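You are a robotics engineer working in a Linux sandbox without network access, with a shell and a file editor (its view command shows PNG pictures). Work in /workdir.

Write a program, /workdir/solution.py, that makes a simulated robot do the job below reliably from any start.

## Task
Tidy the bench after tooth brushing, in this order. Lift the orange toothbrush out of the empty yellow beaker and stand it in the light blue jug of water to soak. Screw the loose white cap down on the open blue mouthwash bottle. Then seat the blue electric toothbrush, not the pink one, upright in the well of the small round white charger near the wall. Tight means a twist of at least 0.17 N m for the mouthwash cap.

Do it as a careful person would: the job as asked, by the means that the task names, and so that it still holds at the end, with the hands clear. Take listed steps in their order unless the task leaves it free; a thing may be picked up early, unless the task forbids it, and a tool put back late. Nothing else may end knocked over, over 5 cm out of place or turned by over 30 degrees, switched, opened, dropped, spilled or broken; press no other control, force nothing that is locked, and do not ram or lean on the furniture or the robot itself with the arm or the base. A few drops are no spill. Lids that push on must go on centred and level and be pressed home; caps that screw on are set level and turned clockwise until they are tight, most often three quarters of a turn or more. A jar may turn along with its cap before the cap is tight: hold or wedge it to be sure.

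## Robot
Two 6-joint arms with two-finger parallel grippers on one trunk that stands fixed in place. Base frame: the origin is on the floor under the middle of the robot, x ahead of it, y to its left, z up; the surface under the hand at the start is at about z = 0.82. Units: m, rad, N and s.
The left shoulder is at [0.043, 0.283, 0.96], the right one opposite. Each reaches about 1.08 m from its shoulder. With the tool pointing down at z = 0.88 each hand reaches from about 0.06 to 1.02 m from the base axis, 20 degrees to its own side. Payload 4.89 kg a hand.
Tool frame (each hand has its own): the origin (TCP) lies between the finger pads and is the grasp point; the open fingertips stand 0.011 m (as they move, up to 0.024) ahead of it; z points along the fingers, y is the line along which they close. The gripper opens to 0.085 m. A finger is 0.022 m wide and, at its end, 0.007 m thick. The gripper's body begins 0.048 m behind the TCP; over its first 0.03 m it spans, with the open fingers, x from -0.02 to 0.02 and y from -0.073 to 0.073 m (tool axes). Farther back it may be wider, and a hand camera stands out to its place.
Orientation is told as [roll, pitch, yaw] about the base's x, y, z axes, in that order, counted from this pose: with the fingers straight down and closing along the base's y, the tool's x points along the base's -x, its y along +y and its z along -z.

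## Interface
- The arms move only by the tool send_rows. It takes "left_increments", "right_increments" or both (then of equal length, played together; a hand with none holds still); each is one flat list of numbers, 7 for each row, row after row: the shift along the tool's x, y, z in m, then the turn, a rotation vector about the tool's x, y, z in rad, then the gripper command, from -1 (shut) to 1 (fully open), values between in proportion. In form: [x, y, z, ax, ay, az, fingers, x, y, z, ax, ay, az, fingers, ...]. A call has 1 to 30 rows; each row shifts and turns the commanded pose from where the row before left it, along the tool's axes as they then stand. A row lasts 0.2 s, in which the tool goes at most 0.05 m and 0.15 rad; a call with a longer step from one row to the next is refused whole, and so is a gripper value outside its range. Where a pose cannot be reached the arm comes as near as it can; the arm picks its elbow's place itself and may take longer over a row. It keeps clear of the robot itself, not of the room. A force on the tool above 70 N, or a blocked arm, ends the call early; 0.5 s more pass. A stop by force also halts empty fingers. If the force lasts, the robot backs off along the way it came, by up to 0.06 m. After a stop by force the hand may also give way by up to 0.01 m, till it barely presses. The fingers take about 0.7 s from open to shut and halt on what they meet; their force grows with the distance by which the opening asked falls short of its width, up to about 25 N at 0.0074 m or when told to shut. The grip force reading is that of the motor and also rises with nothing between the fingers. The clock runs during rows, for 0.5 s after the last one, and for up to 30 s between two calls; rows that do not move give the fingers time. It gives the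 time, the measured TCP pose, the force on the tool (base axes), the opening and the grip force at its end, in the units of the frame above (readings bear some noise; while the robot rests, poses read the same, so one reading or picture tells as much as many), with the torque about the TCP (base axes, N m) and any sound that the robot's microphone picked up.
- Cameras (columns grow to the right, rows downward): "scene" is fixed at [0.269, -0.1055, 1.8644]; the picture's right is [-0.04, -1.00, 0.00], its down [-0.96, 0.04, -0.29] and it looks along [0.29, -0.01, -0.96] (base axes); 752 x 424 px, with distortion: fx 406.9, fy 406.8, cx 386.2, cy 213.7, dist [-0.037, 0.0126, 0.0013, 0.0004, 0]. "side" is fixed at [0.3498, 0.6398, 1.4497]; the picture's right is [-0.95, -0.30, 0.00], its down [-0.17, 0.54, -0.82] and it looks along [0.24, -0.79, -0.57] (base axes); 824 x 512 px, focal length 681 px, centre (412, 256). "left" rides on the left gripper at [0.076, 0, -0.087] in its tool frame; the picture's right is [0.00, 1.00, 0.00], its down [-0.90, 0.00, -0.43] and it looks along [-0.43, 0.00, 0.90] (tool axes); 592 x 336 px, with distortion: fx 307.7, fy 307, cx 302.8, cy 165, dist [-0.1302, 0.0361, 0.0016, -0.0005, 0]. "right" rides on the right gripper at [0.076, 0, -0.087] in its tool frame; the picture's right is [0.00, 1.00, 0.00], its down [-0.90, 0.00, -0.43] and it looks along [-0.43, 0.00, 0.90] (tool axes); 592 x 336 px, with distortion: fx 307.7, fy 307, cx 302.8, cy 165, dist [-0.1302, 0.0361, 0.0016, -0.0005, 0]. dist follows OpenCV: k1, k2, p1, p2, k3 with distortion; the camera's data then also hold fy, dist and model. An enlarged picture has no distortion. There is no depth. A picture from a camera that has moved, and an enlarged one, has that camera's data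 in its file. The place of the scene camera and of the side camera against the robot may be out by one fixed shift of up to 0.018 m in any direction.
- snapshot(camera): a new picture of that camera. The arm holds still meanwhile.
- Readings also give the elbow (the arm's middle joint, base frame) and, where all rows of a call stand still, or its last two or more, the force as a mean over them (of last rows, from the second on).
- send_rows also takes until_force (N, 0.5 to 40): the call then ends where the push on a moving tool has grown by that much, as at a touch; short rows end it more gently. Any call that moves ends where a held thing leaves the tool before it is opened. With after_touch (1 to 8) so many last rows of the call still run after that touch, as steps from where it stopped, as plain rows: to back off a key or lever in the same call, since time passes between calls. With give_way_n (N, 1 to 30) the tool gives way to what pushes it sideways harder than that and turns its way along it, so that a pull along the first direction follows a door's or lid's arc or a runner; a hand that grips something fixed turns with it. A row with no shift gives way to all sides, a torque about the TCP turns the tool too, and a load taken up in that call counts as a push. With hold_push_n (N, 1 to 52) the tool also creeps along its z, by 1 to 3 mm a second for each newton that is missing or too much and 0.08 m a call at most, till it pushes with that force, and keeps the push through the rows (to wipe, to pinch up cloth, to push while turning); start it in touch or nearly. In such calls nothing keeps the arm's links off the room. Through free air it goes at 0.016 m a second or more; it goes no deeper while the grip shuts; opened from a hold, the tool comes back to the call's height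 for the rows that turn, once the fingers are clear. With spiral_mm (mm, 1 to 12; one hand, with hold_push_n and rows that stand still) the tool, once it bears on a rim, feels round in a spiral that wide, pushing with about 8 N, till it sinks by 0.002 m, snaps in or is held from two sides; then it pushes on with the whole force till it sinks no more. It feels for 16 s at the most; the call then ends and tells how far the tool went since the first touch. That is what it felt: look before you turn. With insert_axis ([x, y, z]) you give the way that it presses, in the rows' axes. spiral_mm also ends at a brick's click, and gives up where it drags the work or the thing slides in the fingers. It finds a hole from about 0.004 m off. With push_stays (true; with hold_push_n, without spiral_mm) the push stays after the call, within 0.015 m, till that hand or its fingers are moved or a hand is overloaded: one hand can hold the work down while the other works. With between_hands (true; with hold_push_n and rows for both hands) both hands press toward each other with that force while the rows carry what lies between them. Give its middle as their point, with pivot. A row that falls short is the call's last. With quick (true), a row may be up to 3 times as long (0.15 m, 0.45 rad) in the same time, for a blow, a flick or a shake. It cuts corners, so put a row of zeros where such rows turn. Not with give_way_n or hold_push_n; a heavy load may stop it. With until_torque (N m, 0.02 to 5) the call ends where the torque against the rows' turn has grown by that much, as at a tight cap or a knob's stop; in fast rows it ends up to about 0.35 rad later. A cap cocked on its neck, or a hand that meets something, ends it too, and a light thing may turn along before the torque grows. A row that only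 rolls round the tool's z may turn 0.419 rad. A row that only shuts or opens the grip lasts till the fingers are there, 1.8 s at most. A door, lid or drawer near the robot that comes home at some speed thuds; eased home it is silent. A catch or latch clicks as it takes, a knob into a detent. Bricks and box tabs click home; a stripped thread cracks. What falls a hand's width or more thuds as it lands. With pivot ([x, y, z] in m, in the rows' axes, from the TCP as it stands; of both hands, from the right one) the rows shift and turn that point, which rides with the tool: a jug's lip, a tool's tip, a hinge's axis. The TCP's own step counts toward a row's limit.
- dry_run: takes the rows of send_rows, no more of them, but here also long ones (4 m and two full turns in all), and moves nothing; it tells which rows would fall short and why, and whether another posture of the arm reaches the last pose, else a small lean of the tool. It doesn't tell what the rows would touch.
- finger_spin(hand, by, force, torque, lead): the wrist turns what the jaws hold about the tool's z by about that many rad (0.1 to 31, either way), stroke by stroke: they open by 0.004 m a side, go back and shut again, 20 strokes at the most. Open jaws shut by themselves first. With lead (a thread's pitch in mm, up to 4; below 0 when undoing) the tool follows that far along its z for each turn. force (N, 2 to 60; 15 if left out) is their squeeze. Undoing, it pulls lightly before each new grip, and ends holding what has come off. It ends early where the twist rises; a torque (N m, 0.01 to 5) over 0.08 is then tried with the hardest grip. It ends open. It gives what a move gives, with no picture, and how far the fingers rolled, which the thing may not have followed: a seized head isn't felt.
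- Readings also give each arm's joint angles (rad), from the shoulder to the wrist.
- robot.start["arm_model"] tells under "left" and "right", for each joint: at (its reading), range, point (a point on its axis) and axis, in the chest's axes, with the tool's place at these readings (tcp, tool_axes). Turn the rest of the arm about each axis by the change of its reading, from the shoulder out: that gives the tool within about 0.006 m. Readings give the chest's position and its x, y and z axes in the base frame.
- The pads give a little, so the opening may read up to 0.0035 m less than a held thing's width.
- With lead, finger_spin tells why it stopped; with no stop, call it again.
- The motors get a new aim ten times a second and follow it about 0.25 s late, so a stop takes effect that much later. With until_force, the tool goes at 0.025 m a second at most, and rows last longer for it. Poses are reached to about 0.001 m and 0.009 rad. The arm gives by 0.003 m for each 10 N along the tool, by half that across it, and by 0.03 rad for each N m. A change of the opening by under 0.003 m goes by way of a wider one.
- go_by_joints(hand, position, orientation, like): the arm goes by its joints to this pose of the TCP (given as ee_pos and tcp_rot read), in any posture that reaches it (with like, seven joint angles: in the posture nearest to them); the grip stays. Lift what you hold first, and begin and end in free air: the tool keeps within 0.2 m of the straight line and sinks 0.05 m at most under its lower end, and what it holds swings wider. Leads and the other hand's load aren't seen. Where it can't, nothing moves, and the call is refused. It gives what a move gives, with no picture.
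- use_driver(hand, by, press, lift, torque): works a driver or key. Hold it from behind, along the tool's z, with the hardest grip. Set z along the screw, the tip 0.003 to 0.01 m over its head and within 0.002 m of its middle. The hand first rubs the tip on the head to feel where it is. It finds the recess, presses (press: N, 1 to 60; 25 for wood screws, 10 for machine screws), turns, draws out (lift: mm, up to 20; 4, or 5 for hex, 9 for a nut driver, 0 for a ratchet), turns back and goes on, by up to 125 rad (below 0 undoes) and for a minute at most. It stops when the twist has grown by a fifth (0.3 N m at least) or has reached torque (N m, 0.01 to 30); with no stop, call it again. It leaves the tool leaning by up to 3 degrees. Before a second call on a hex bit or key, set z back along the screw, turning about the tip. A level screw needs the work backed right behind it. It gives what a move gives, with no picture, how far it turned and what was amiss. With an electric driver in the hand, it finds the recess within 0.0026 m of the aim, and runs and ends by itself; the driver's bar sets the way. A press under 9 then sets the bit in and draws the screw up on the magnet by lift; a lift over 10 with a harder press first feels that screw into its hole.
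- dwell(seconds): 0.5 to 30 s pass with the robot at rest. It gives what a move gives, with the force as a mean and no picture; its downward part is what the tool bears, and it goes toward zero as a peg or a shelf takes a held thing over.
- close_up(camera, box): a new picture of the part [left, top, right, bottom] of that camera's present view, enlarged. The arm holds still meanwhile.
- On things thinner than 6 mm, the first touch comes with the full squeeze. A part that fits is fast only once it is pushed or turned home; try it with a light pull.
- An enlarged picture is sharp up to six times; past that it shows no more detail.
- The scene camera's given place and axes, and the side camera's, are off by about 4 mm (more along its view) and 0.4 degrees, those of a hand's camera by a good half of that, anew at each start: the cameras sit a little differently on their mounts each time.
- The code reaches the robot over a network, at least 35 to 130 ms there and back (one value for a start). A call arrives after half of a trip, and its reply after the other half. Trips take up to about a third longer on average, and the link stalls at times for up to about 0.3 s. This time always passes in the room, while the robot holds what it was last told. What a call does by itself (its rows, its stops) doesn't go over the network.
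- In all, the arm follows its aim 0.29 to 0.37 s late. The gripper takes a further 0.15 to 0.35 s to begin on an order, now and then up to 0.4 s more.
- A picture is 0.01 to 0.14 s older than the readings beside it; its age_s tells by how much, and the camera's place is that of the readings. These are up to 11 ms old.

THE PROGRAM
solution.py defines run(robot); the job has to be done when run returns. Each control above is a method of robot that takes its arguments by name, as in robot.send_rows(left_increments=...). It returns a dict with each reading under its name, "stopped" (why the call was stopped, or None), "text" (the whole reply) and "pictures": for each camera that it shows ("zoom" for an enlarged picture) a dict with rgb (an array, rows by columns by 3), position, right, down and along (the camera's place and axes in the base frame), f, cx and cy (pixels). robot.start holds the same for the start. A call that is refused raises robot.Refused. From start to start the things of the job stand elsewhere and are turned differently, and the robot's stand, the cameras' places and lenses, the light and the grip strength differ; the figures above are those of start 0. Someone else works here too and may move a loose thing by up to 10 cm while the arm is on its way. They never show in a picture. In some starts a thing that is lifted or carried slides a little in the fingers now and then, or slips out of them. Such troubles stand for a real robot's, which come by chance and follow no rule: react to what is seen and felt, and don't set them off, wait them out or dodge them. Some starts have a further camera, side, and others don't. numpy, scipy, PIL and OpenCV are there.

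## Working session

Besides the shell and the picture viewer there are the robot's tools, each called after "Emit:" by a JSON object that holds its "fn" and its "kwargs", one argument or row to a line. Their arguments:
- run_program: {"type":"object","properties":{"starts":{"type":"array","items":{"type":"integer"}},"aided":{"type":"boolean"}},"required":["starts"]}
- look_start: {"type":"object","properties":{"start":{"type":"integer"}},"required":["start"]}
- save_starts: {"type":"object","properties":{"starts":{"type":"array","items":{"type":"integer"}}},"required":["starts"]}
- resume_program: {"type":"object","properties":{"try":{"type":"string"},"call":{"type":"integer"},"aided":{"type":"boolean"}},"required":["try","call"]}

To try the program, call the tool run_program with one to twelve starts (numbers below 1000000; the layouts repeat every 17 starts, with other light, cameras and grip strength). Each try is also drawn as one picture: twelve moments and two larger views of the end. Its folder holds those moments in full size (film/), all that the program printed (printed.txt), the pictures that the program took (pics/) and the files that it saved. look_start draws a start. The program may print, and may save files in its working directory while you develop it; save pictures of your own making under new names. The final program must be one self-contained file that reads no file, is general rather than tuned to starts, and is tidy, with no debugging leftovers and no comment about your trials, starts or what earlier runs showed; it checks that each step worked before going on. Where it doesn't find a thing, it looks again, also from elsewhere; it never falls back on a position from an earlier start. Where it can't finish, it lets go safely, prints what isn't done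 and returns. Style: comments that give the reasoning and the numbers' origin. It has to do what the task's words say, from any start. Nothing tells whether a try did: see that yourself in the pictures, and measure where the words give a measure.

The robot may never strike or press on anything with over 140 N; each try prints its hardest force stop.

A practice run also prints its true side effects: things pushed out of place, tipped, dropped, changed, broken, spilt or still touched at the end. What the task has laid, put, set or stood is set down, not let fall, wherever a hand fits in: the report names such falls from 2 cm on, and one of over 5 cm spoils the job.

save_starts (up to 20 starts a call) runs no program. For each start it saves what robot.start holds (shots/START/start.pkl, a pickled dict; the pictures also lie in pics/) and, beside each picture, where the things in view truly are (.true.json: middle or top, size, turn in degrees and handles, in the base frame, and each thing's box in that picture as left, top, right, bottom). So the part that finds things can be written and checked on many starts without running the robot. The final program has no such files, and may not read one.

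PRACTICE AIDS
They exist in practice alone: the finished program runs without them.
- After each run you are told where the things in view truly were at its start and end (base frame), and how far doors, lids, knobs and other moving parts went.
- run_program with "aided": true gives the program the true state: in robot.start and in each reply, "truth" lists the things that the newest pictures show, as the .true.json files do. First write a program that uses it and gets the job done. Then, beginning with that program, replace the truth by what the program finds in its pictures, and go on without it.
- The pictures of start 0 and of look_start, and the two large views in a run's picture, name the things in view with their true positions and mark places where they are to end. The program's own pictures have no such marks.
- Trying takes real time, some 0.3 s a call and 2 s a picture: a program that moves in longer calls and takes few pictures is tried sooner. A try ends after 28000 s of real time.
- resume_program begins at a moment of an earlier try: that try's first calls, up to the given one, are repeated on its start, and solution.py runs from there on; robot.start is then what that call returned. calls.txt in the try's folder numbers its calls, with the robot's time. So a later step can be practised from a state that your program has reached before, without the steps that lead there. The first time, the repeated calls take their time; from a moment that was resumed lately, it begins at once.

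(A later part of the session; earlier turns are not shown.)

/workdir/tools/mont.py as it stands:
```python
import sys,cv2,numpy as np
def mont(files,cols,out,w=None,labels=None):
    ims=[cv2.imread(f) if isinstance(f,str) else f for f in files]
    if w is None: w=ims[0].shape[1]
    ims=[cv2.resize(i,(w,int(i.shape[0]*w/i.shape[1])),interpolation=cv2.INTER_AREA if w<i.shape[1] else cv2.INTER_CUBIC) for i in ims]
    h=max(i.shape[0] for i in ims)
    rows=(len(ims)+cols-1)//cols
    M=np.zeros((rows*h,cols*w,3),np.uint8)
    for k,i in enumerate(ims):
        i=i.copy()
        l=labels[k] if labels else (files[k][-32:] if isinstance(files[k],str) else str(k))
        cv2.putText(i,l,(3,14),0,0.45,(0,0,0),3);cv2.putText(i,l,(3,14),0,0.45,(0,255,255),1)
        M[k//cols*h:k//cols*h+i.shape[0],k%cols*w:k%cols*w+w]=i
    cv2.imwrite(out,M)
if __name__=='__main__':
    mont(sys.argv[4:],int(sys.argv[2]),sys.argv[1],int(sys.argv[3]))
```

View /workdir/out/a.png

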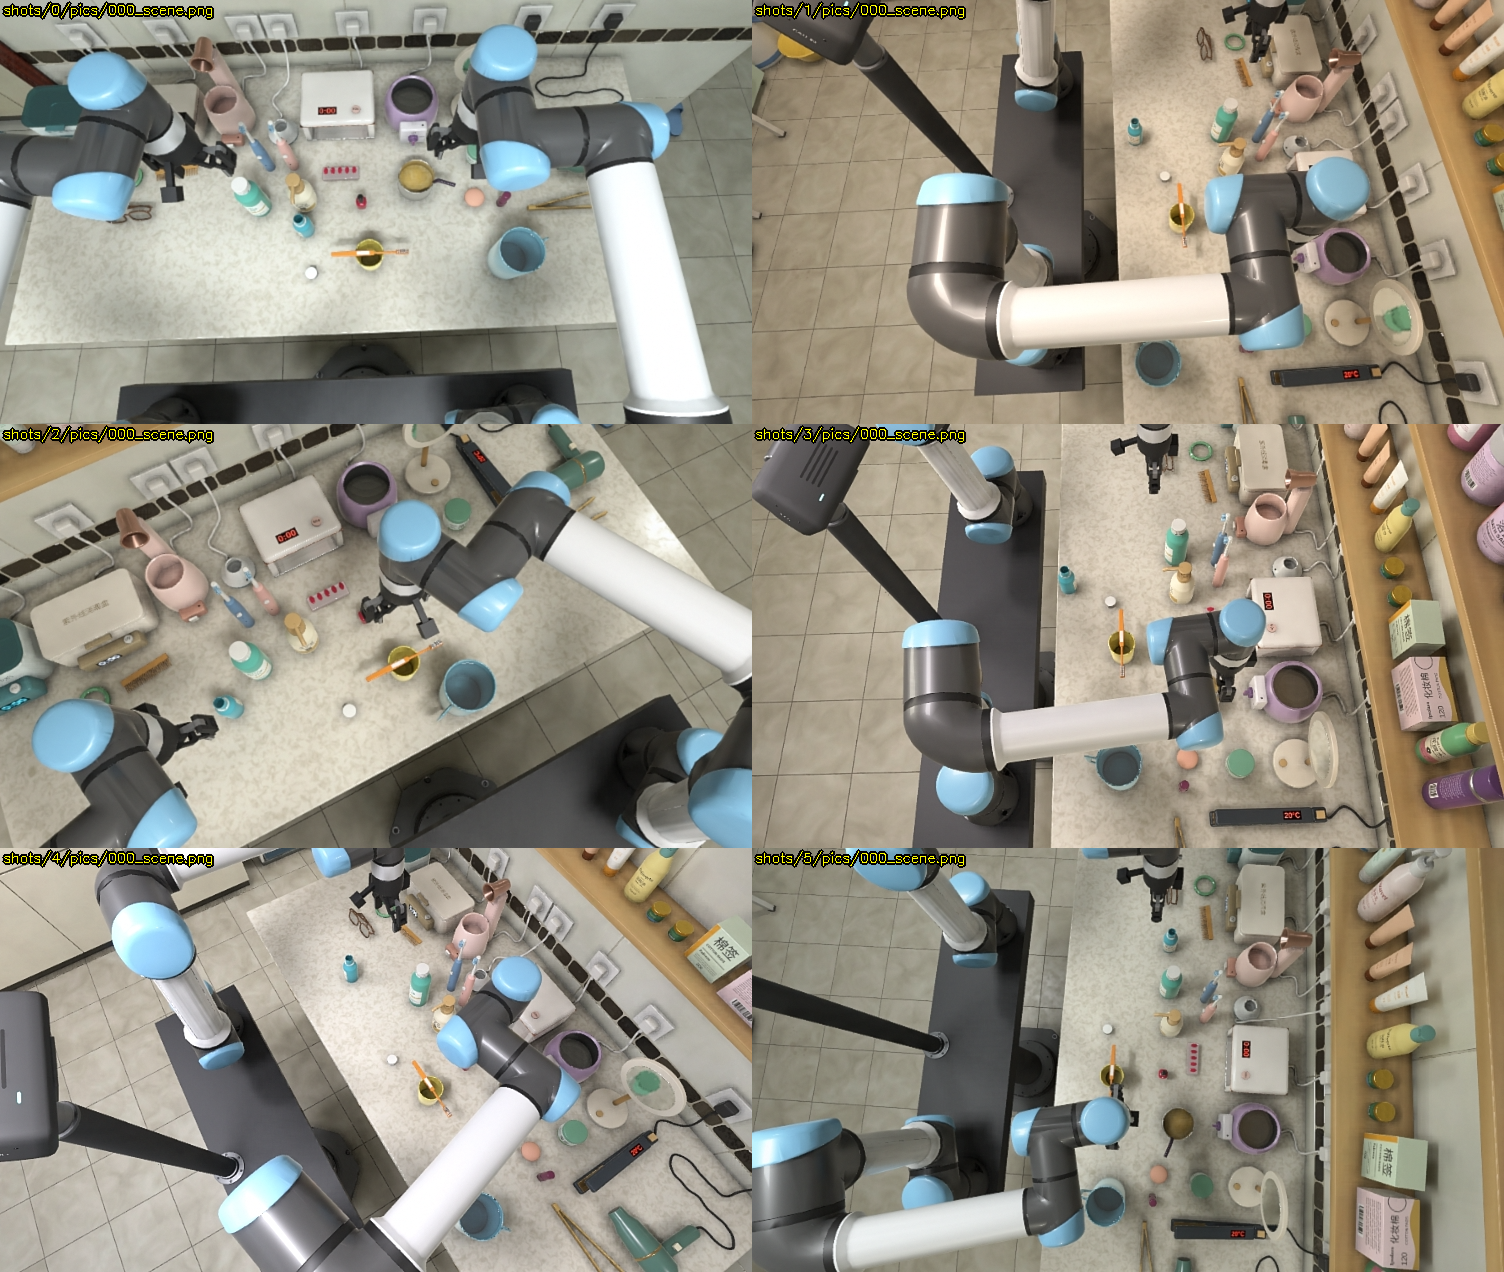

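View /workdir/out/b.png

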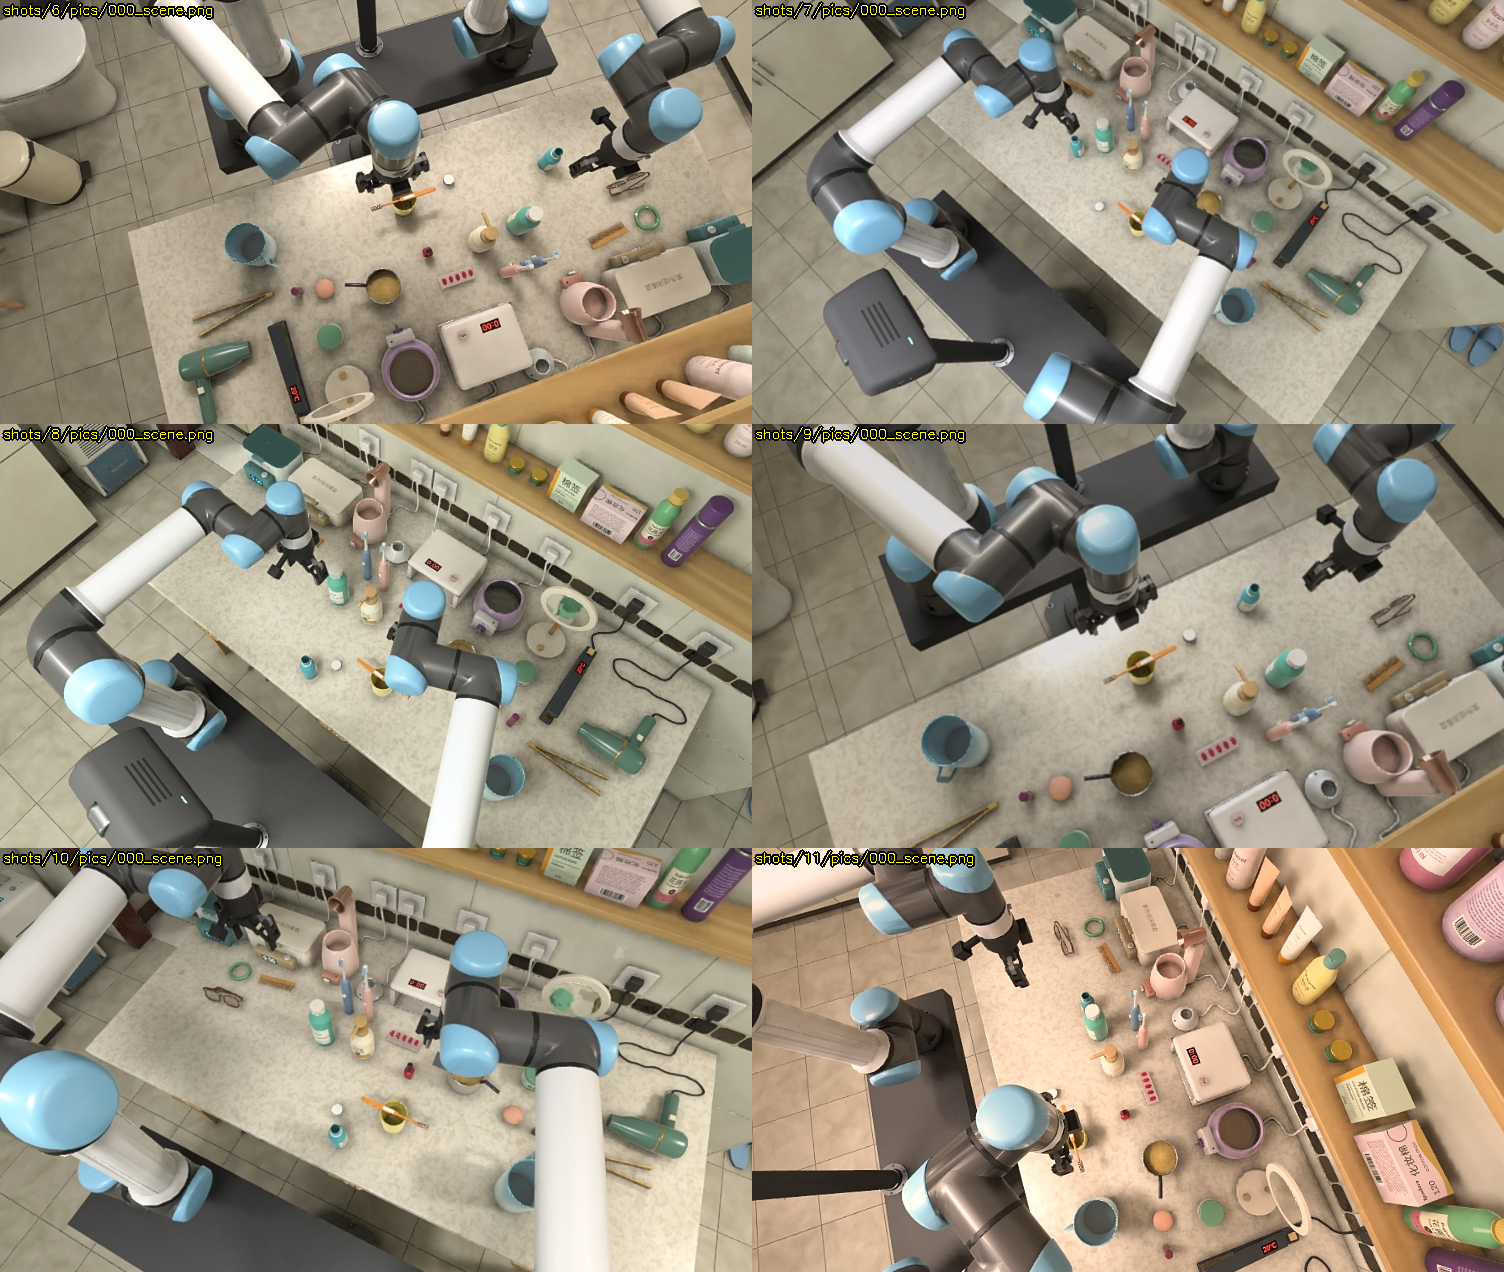

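View /workdir/out/c.png

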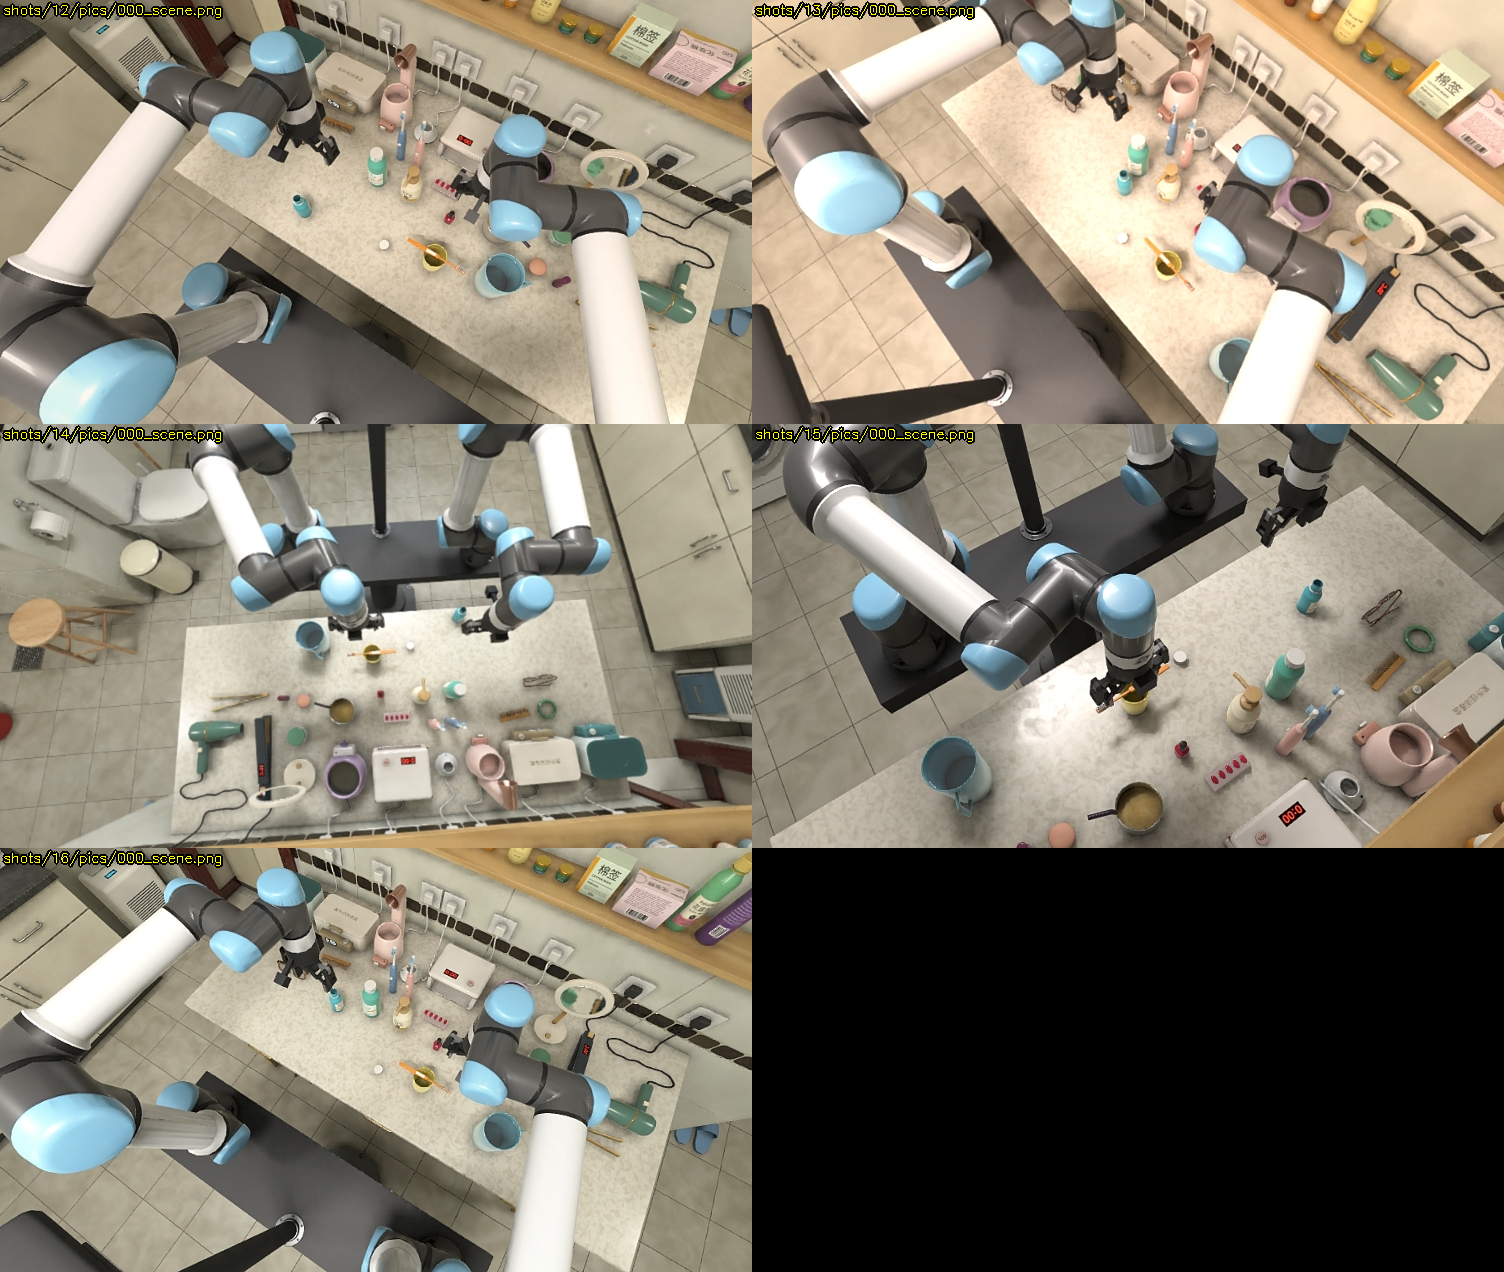

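```bash
cd /workdir; python3 tools/mont.py out/a.png 2 824 shots/{0,1,2,3,4,5}/pics/000_side.png; python3 tools/mont.py out/b.png 2 824 shots/{6,7,8,9,10,11}/pics/000_side.png;python3 tools/mont.py out/c.png 3 592 shots/{0,1,2,3,4,5,6,7,8,9,10,11}/pics/000_left.png
```

```text
(no output)
```

View /workdir/out/a.png

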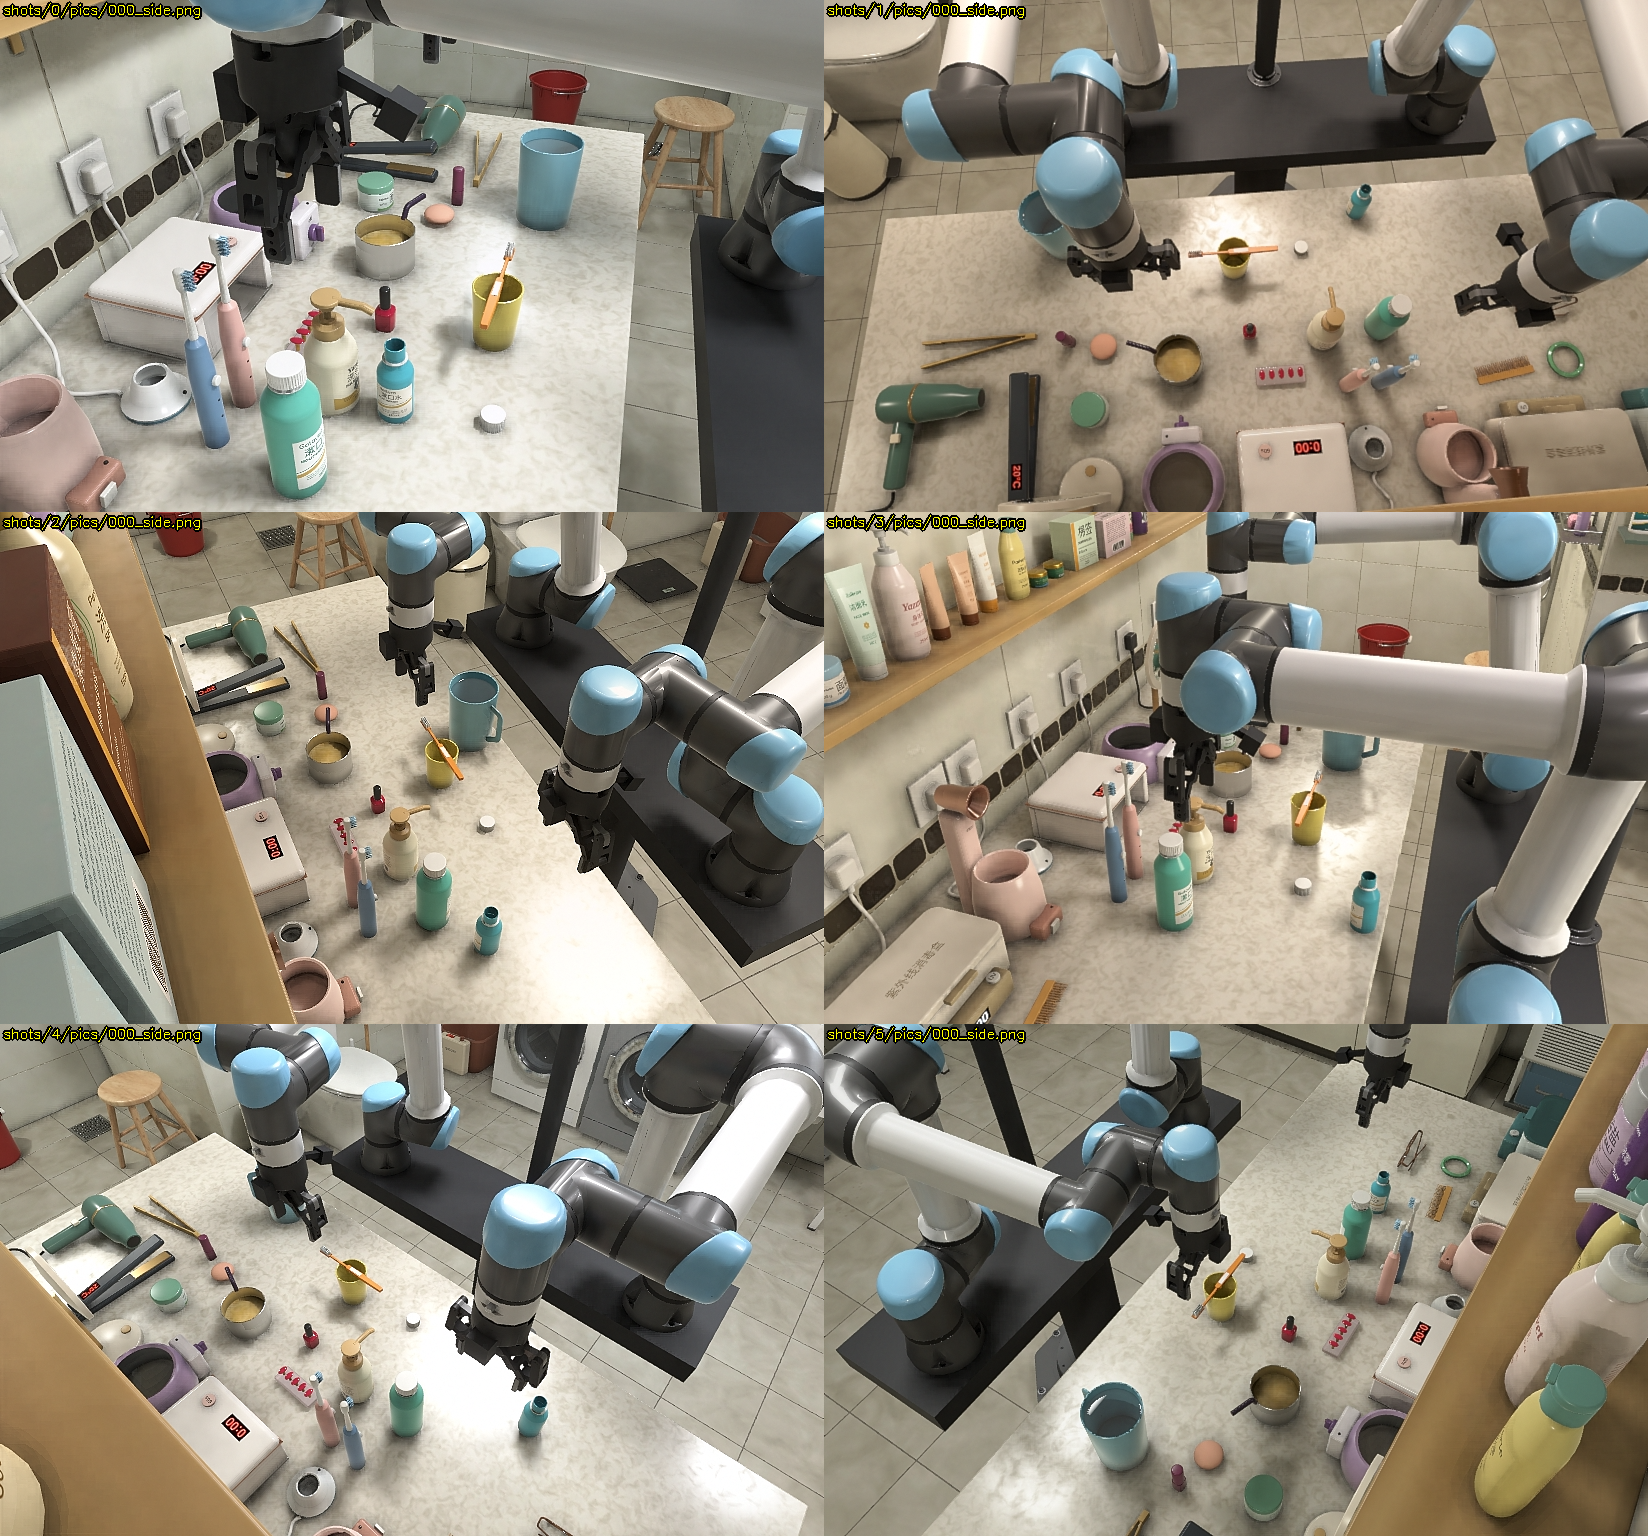

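View /workdir/out/b.png

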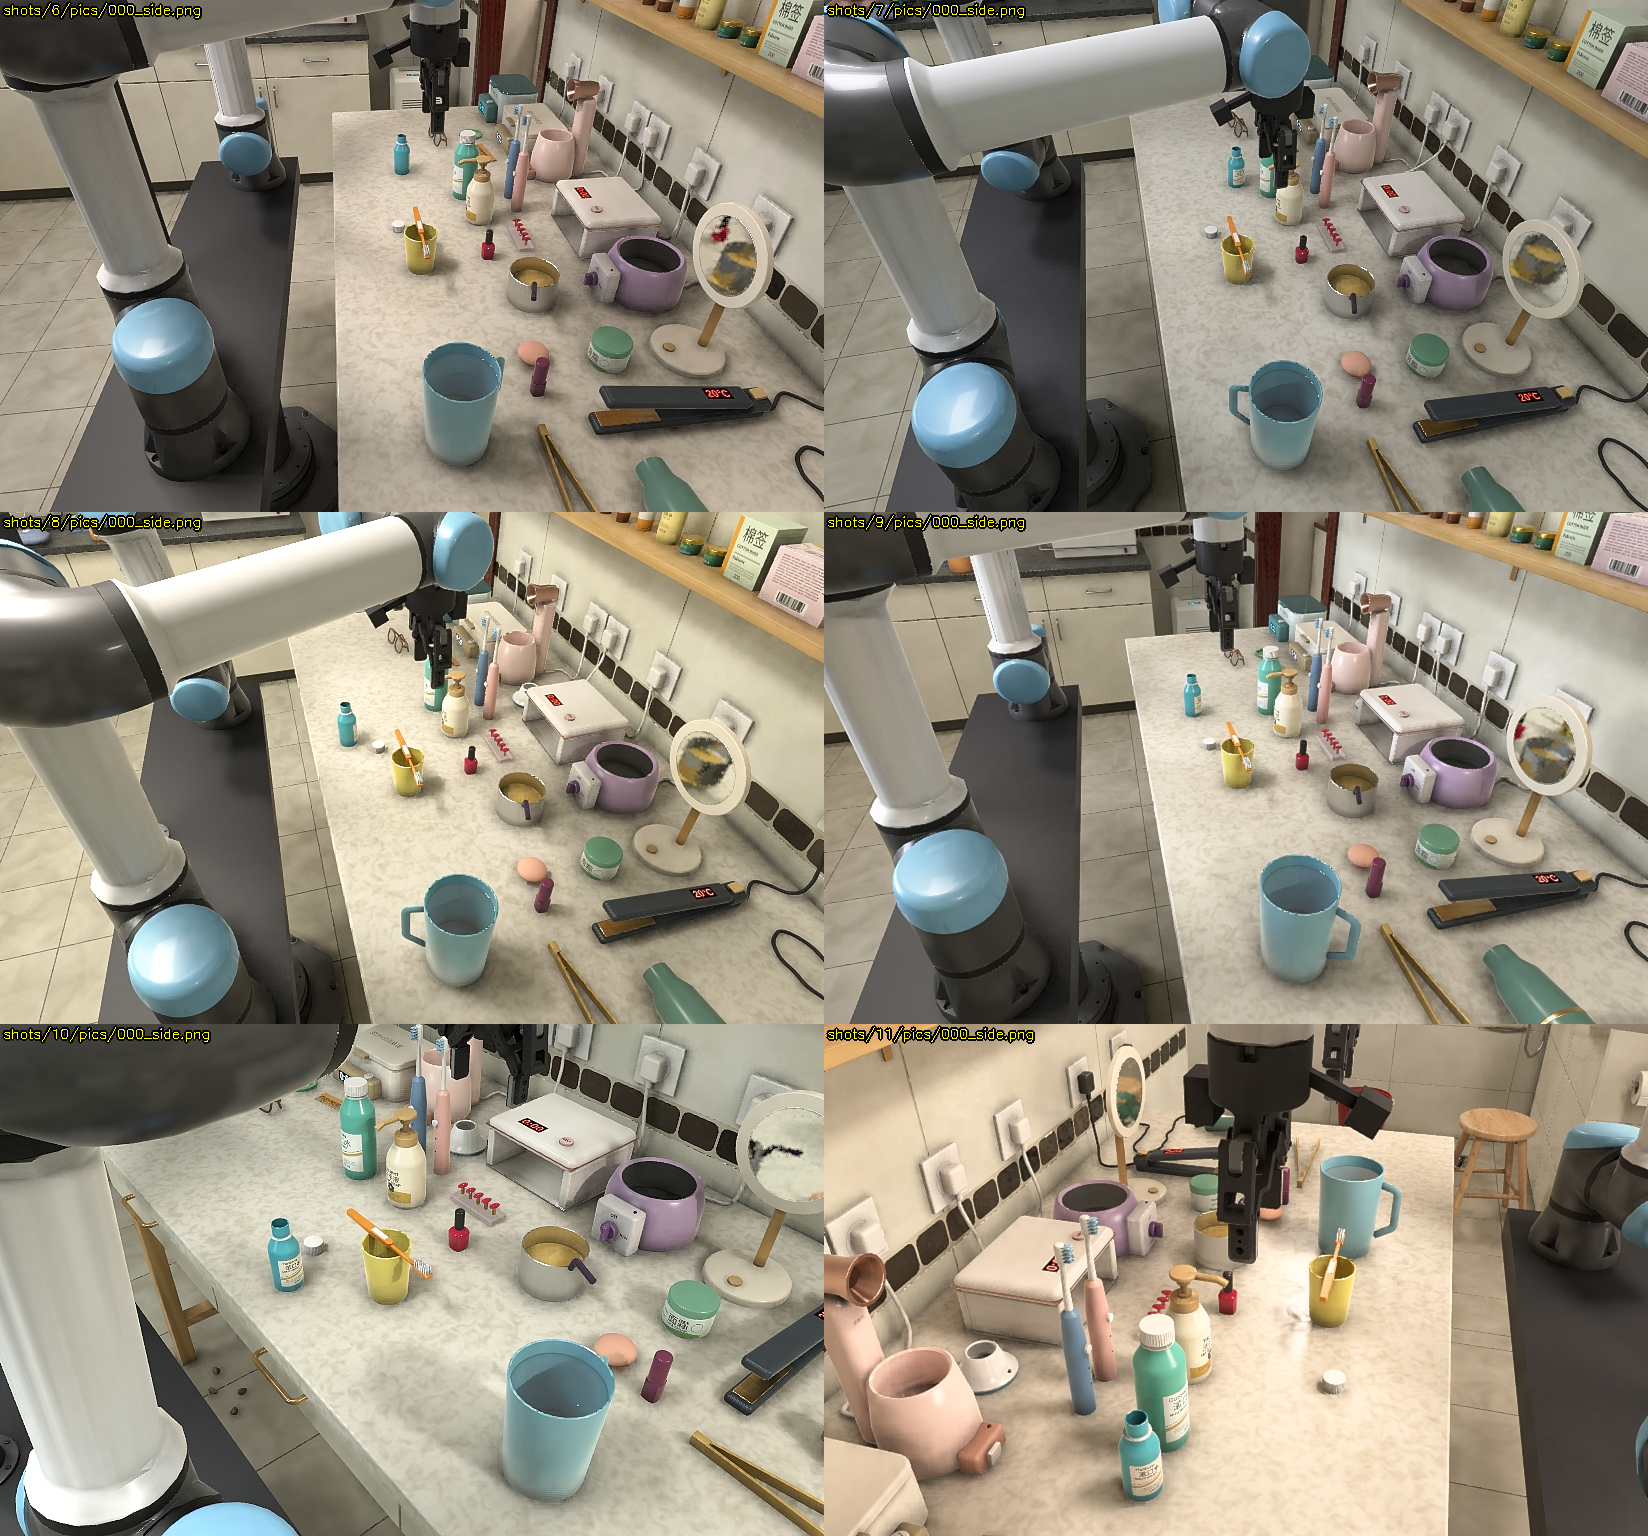

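View /workdir/out/c.png

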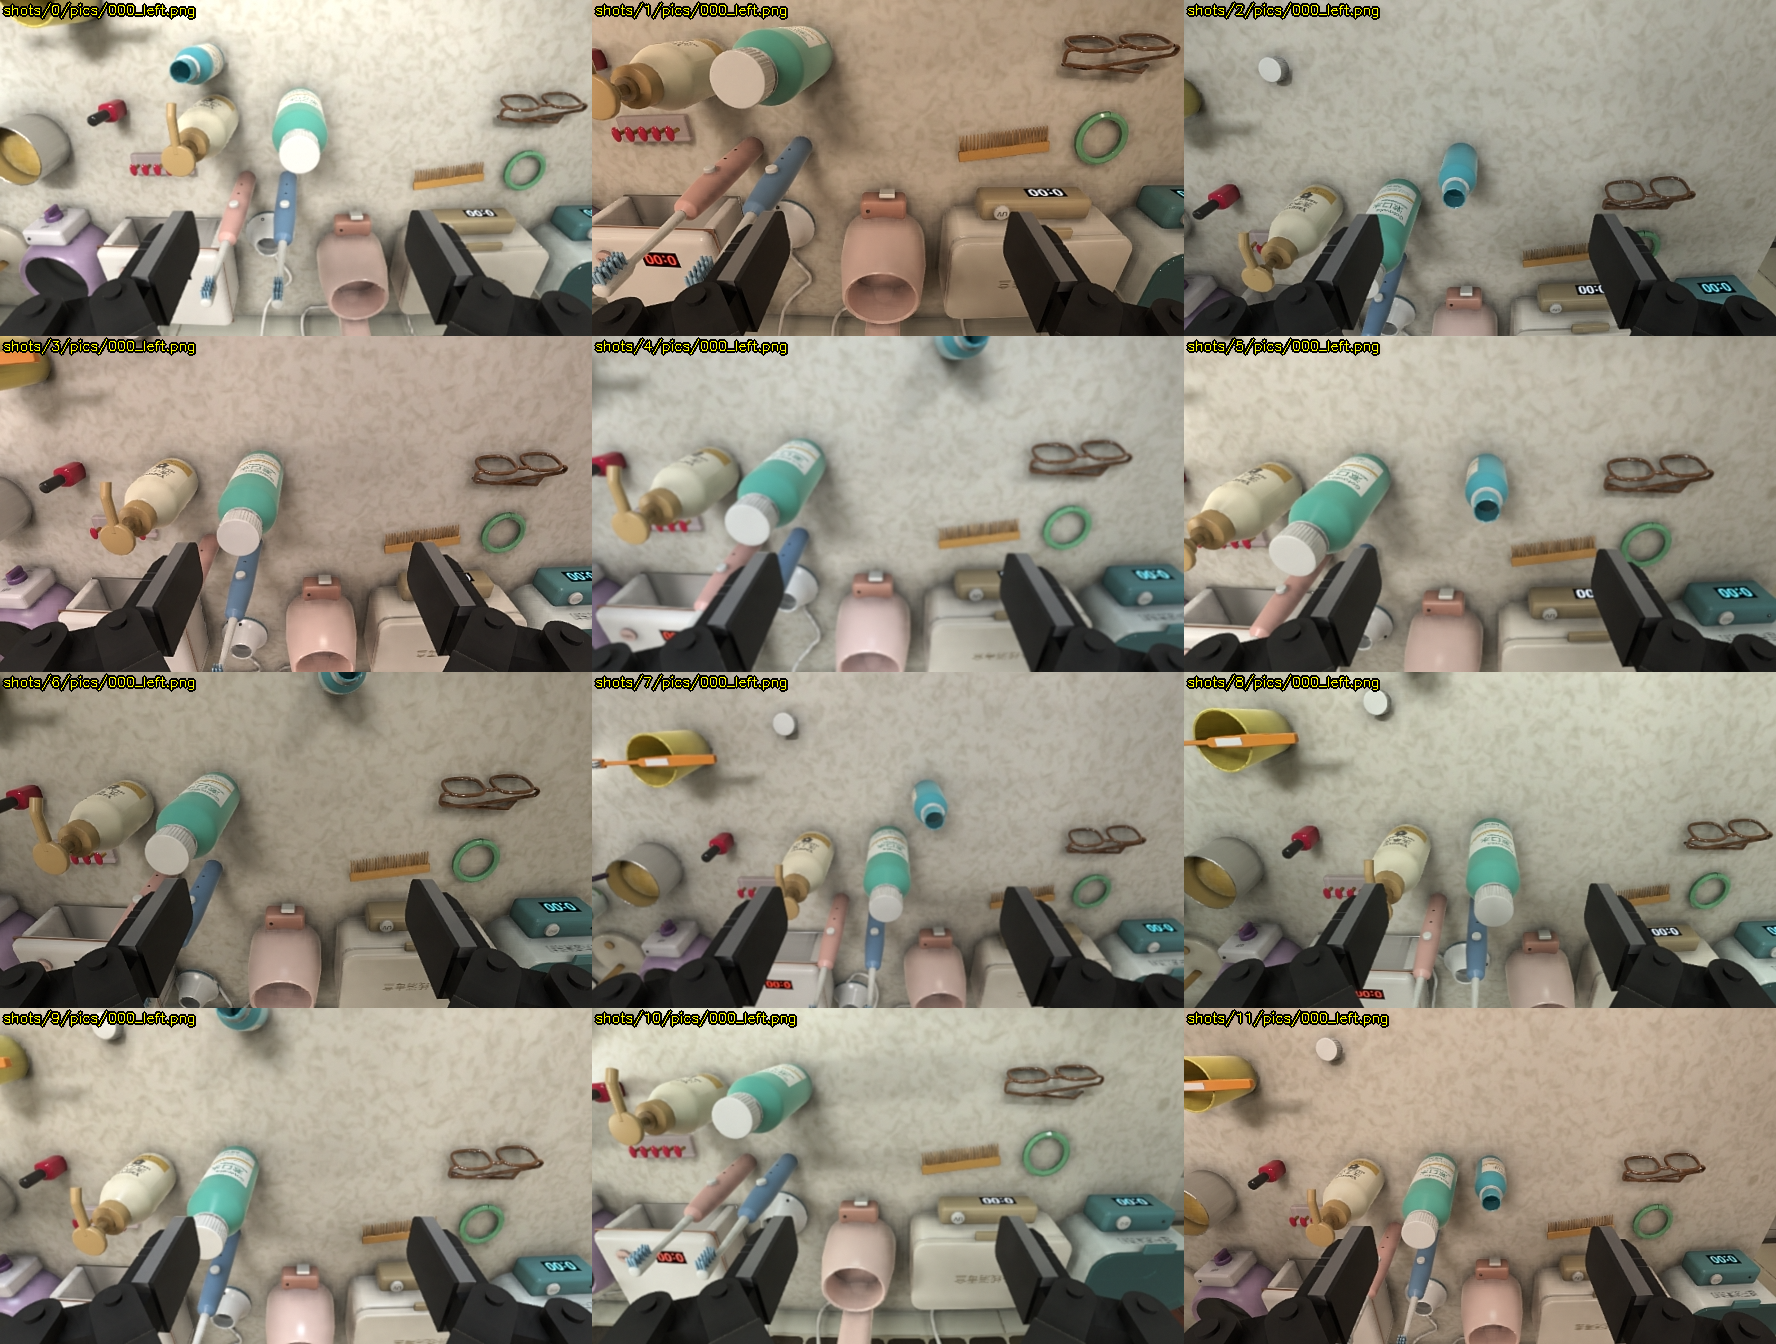

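Emit:
{"fn": "look_start", "kwargs": {
  "start": 9
}}

```text
t: 0.0
left_ee_pos: [0.5574, 0.3098, 1.118]
left_tcp_rot: [0.0, 0.0, 0.0]
left_ft_force: [0.7, 1.0, -1.1]
left_torque: [-0.02, 0.01, 0.03]
left_width: 0.0851
left_grip_force: 0.1
left_joint angles: [-0.049, 0.0, 0.0, 1.634, 1.635, 1.571, -0.049]
left_elbow: [0.061, 0.4126, 1.3846]
right_ee_pos: [0.4632, -0.1014, 1.156]
right_tcp_rot: [0.0, 0.0, 0.0]
right_ft_force: [0.8, 0.3, -0.6]
right_torque: [0.0, 0.0, 0.0]
right_width: 0.0851
right_grip_force: 0.0
right_joint angles: [0.405, 0.01, 0.0, 1.527, 1.538, 1.571, 0.405]
right_elbow: [0.0607, -0.4122, 1.3839]
chest position: [-0.0, 0.0, 0.9602]
chest axes: [[1.0, 0.0, 0.0], [0.0, 1.0, 0.0], [0.0, 0.0, 1.0]]
pictures: runs/002_start9/pics/000_scene.png, runs/002_start9/pics/000_right.png, runs/002_start9/pics/000_left.png, runs/002_start9/pics/000_side.png
```

```bash
cd /workdir; cat shots/*/pics/*.true.json | python3 -c "
import sys,json,re,collections
t=sys.stdin.read()
dec=json.JSONDecoder();i=0;seen={}
while i<len(t):
    o,j=dec.raw_decode(t,i);i=j
    for th in o['things']:
        seen.setdefault((th['name'],str(th.get('size'))),th)
for k,v in seen.items(): v.pop('box',None);print(v)
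"
```

```text
{'name': 'toothbrush', 'centre': [0.45, -0.072, 0.918], 'size': [0.182, 0.013, 0.015], 'yaw': -90.0, 'tilt': 0, 'foot_top_z': [0.91, 0.925]}
{'name': 'mouthwash bottle', 'centre': [0.536, 0.096, 0.874], 'size': [0.044, 0.044, 0.108], 'yaw': -167.0, 'tilt': 0, 'foot_top_z': [0.82, 0.928]}
{'name': 'electric toothbrush', 'centre': [0.72, 0.2, 0.941], 'size': [0.029, 0.029, 0.243], 'yaw': -90.0, 'tilt': 0, 'foot_top_z': [0.82, 1.063]}
{'name': 'toothbrush charger well', 'top': [0.823, 0.167, 0.834], 'size': [0.035, 0.035], 'yaw': -73.0}
{'name': 'mouthwash cap', 'centre': [0.605, 0.22, 0.982], 'size': [0.038, 0.038, 0.018], 'yaw': -90.0, 'tilt': 0, 'foot_top_z': [0.973, 0.991]}
{'name': 'hand soap pump', 'centre': [0.604, 0.1, 0.975], 'handles': [[0.615, 0.1, 0.982]], 'moves': 'slides', 'axis': [0.0, 0.0, -1.0], 'now': -0.0, 'shut_open': [0.0, 0.012]}
{'name': 'mouthwash bottle', 'centre': [0.605, 0.22, 0.904], 'size': [0.06, 0.06, 0.168], 'yaw': -90.0, 'tilt': 0, 'foot_top_z': [0.82, 0.988]}
{'name': 'toothbrush key', 'centre': [0.703, 0.2, 0.92], 'handles': [[0.701, 0.2, 0.92]], 'moves': 'slides', 'axis': [1.0, 0.0, 0.0], 'now': -0.0, 'shut_open': [0.0, 0.003]}
{'name': 'hand soap bottle', 'centre': [0.615, 0.1, 0.886], 'size': [0.064, 0.064, 0.132], 'yaw': -90.0, 'tilt': 0, 'foot_top_z': [0.82, 0.952]}
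{'name': 'lipstick cap', 'centre': [0.59, -0.42, 0.871], 'size': [0.021, 0.02, 0.042], 'yaw': -90.0, 'tilt': 0, 'foot_top_z': [0.85, 0.892]}
{'name': 'wax pot', 'centre': [0.64, -0.222, 0.864], 'size': [0.152, 0.094, 0.089], 'yaw': -110.0, 'tilt': 0, 'foot_top_z': [0.82, 0.909]}
{'name': 'makeup mirror head', 'centre': [0.878, -0.37, 1.03], 'handles': [[0.875, -0.45, 1.03]], 'moves': 'turns', 'axis': [0.0, 1.0, 0.0], 'pivot': [0.89, -0.37, 1.03], 'now': -0.0, 'shut_open': [0.0, 35.0]}
{'name': 'makeup sponge', 'centre': [0.605, -0.35, 0.834], 'corners': [[0.631, -0.35, 0.834], [0.605, -0.323, 0.834], [0.579, -0.35, 0.834], [0.605, -0.377, 0.834]], 'top_z': 0.848}
{'name': 'face cream lid', 'centre': [0.73, -0.37, 0.866], 'size': [0.065, 0.062, 0.014], 'yaw': -90.0, 'tilt': 0, 'foot_top_z': [0.859, 0.872]}
{'name': 'steamer nozzle', 'centre': [0.911, 0.255, 1.056], 'handles': [[0.91, 0.255, 1.056]], 'moves': 'turns', 'axis': [0.0, 1.0, 0.0], 'pivot': [0.932, 0.255, 1.046], 'now': -0.0, 'shut_open': [0.0, 45.0]}
{'name': 'steamer switch', 'centre': [0.781, 0.26, 0.836], 'handles': [[0.778, 0.26, 0.835]], 'moves': 'turns', 'axis': [0.0, 1.0, 0.0], 'pivot': [0.782, 0.26, 0.836], 'now': -9.0, 'shut_open': [-9.0, 9.0]}
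{'name': 'UV start key', 'centre': [0.792, 0.405, 0.865], 'handles': [[0.792, 0.405, 0.867]], 'moves': 'slides', 'axis': [0.0, 0.0, -1.0], 'now': -0.0, 'shut_open': [0.0, 0.003]}
{'name': 'comb', 'centre': [0.715, 0.41, 0.822], 'size': [0.12, 0.036, 0.005], 'yaw': -82.0, 'tilt': 0, 'foot_top_z': [0.82, 0.825]}
{'name': 'facial steamer', 'centre': [0.869, 0.255, 0.927], 'size': [0.112, 0.168, 0.215], 'yaw': -90.0, 'tilt': 0, 'foot_top_z': [0.82, 1.035]}
{'name': 'nail polish cap', 'centre': [0.6, -0.05, 0.858], 'size': [0.015, 0.015, 0.06], 'yaw': -90.0, 'tilt': 0, 'foot_top_z': [0.828, 0.888]}
{'name': 'beaker', 'centre': [0.45, -0.07, 0.865], 'size': [0.068, 0.065, 0.09], 'yaw': -90.0, 'tilt': 0, 'foot_top_z': [0.82, 0.91]}
{'name': 'nail polish bottle', 'centre': [0.6, -0.05, 0.837], 'size': [0.029, 0.027, 0.035], 'yaw': -90.0, 'tilt': 0, 'foot_top_z': [0.82, 0.855]}
{'name': 'gel nail tip', 'centre': [0.69, -0.033, 0.849], 'size': [0.012, 0.022, 0.005], 'yaw': -90.0, 'tilt': 0, 'foot_top_z': [0.846, 0.851]}
{'name': 'water jug', 'centre': [0.437, -0.281, 0.895], 'size': [0.136, 0.099, 0.15], 'yaw': 177.0, 'tilt': 0, 'foot_top_z': [0.82, 0.97]}
{'name': 'mouthwash cap', 'centre': [0.42, 0.08, 0.829], 'size': [0.03, 0.03, 0.018], 'yaw': -90.0, 'tilt': 0, 'foot_top_z': [0.82, 0.838]}
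{'name': 'wax warmer dial', 'centre': [0.718, -0.195, 0.857], 'handles': [[0.711, -0.195, 0.857]], 'moves': 'turns', 'axis': [1.0, 0.0, 0.0], 'pivot': [0.727, -0.195, 0.857], 'now': 0.0, 'shut_open': [0.0, 180.0]}
{'name': 'nail lamp key', 'centre': [0.78, -0.045, 0.921], 'handles': [[0.78, -0.045, 0.923]], 'moves': 'slides', 'axis': [0.0, 0.0, -1.0], 'now': -0.0, 'shut_open': [0.0, 0.003]}
{'name': 'face cream jar', 'centre': [0.68, -0.37, 0.844], 'size': [0.064, 0.064, 0.048], 'yaw': -90.0, 'tilt': 0, 'foot_top_z': [0.82, 0.868]}
{'name': 'folded glasses', 'centre': [0.65, 0.57, 0.841], 'size': [0.138, 0.05, 0.041], 'yaw': -85.0, 'tilt': 0, 'foot_top_z': [0.82, 0.861]}
{'name': 'jug', 'top': [0.477, -0.501, 0.824], 'size': [0.065, 0.065], 'yaw': -43.0}
```

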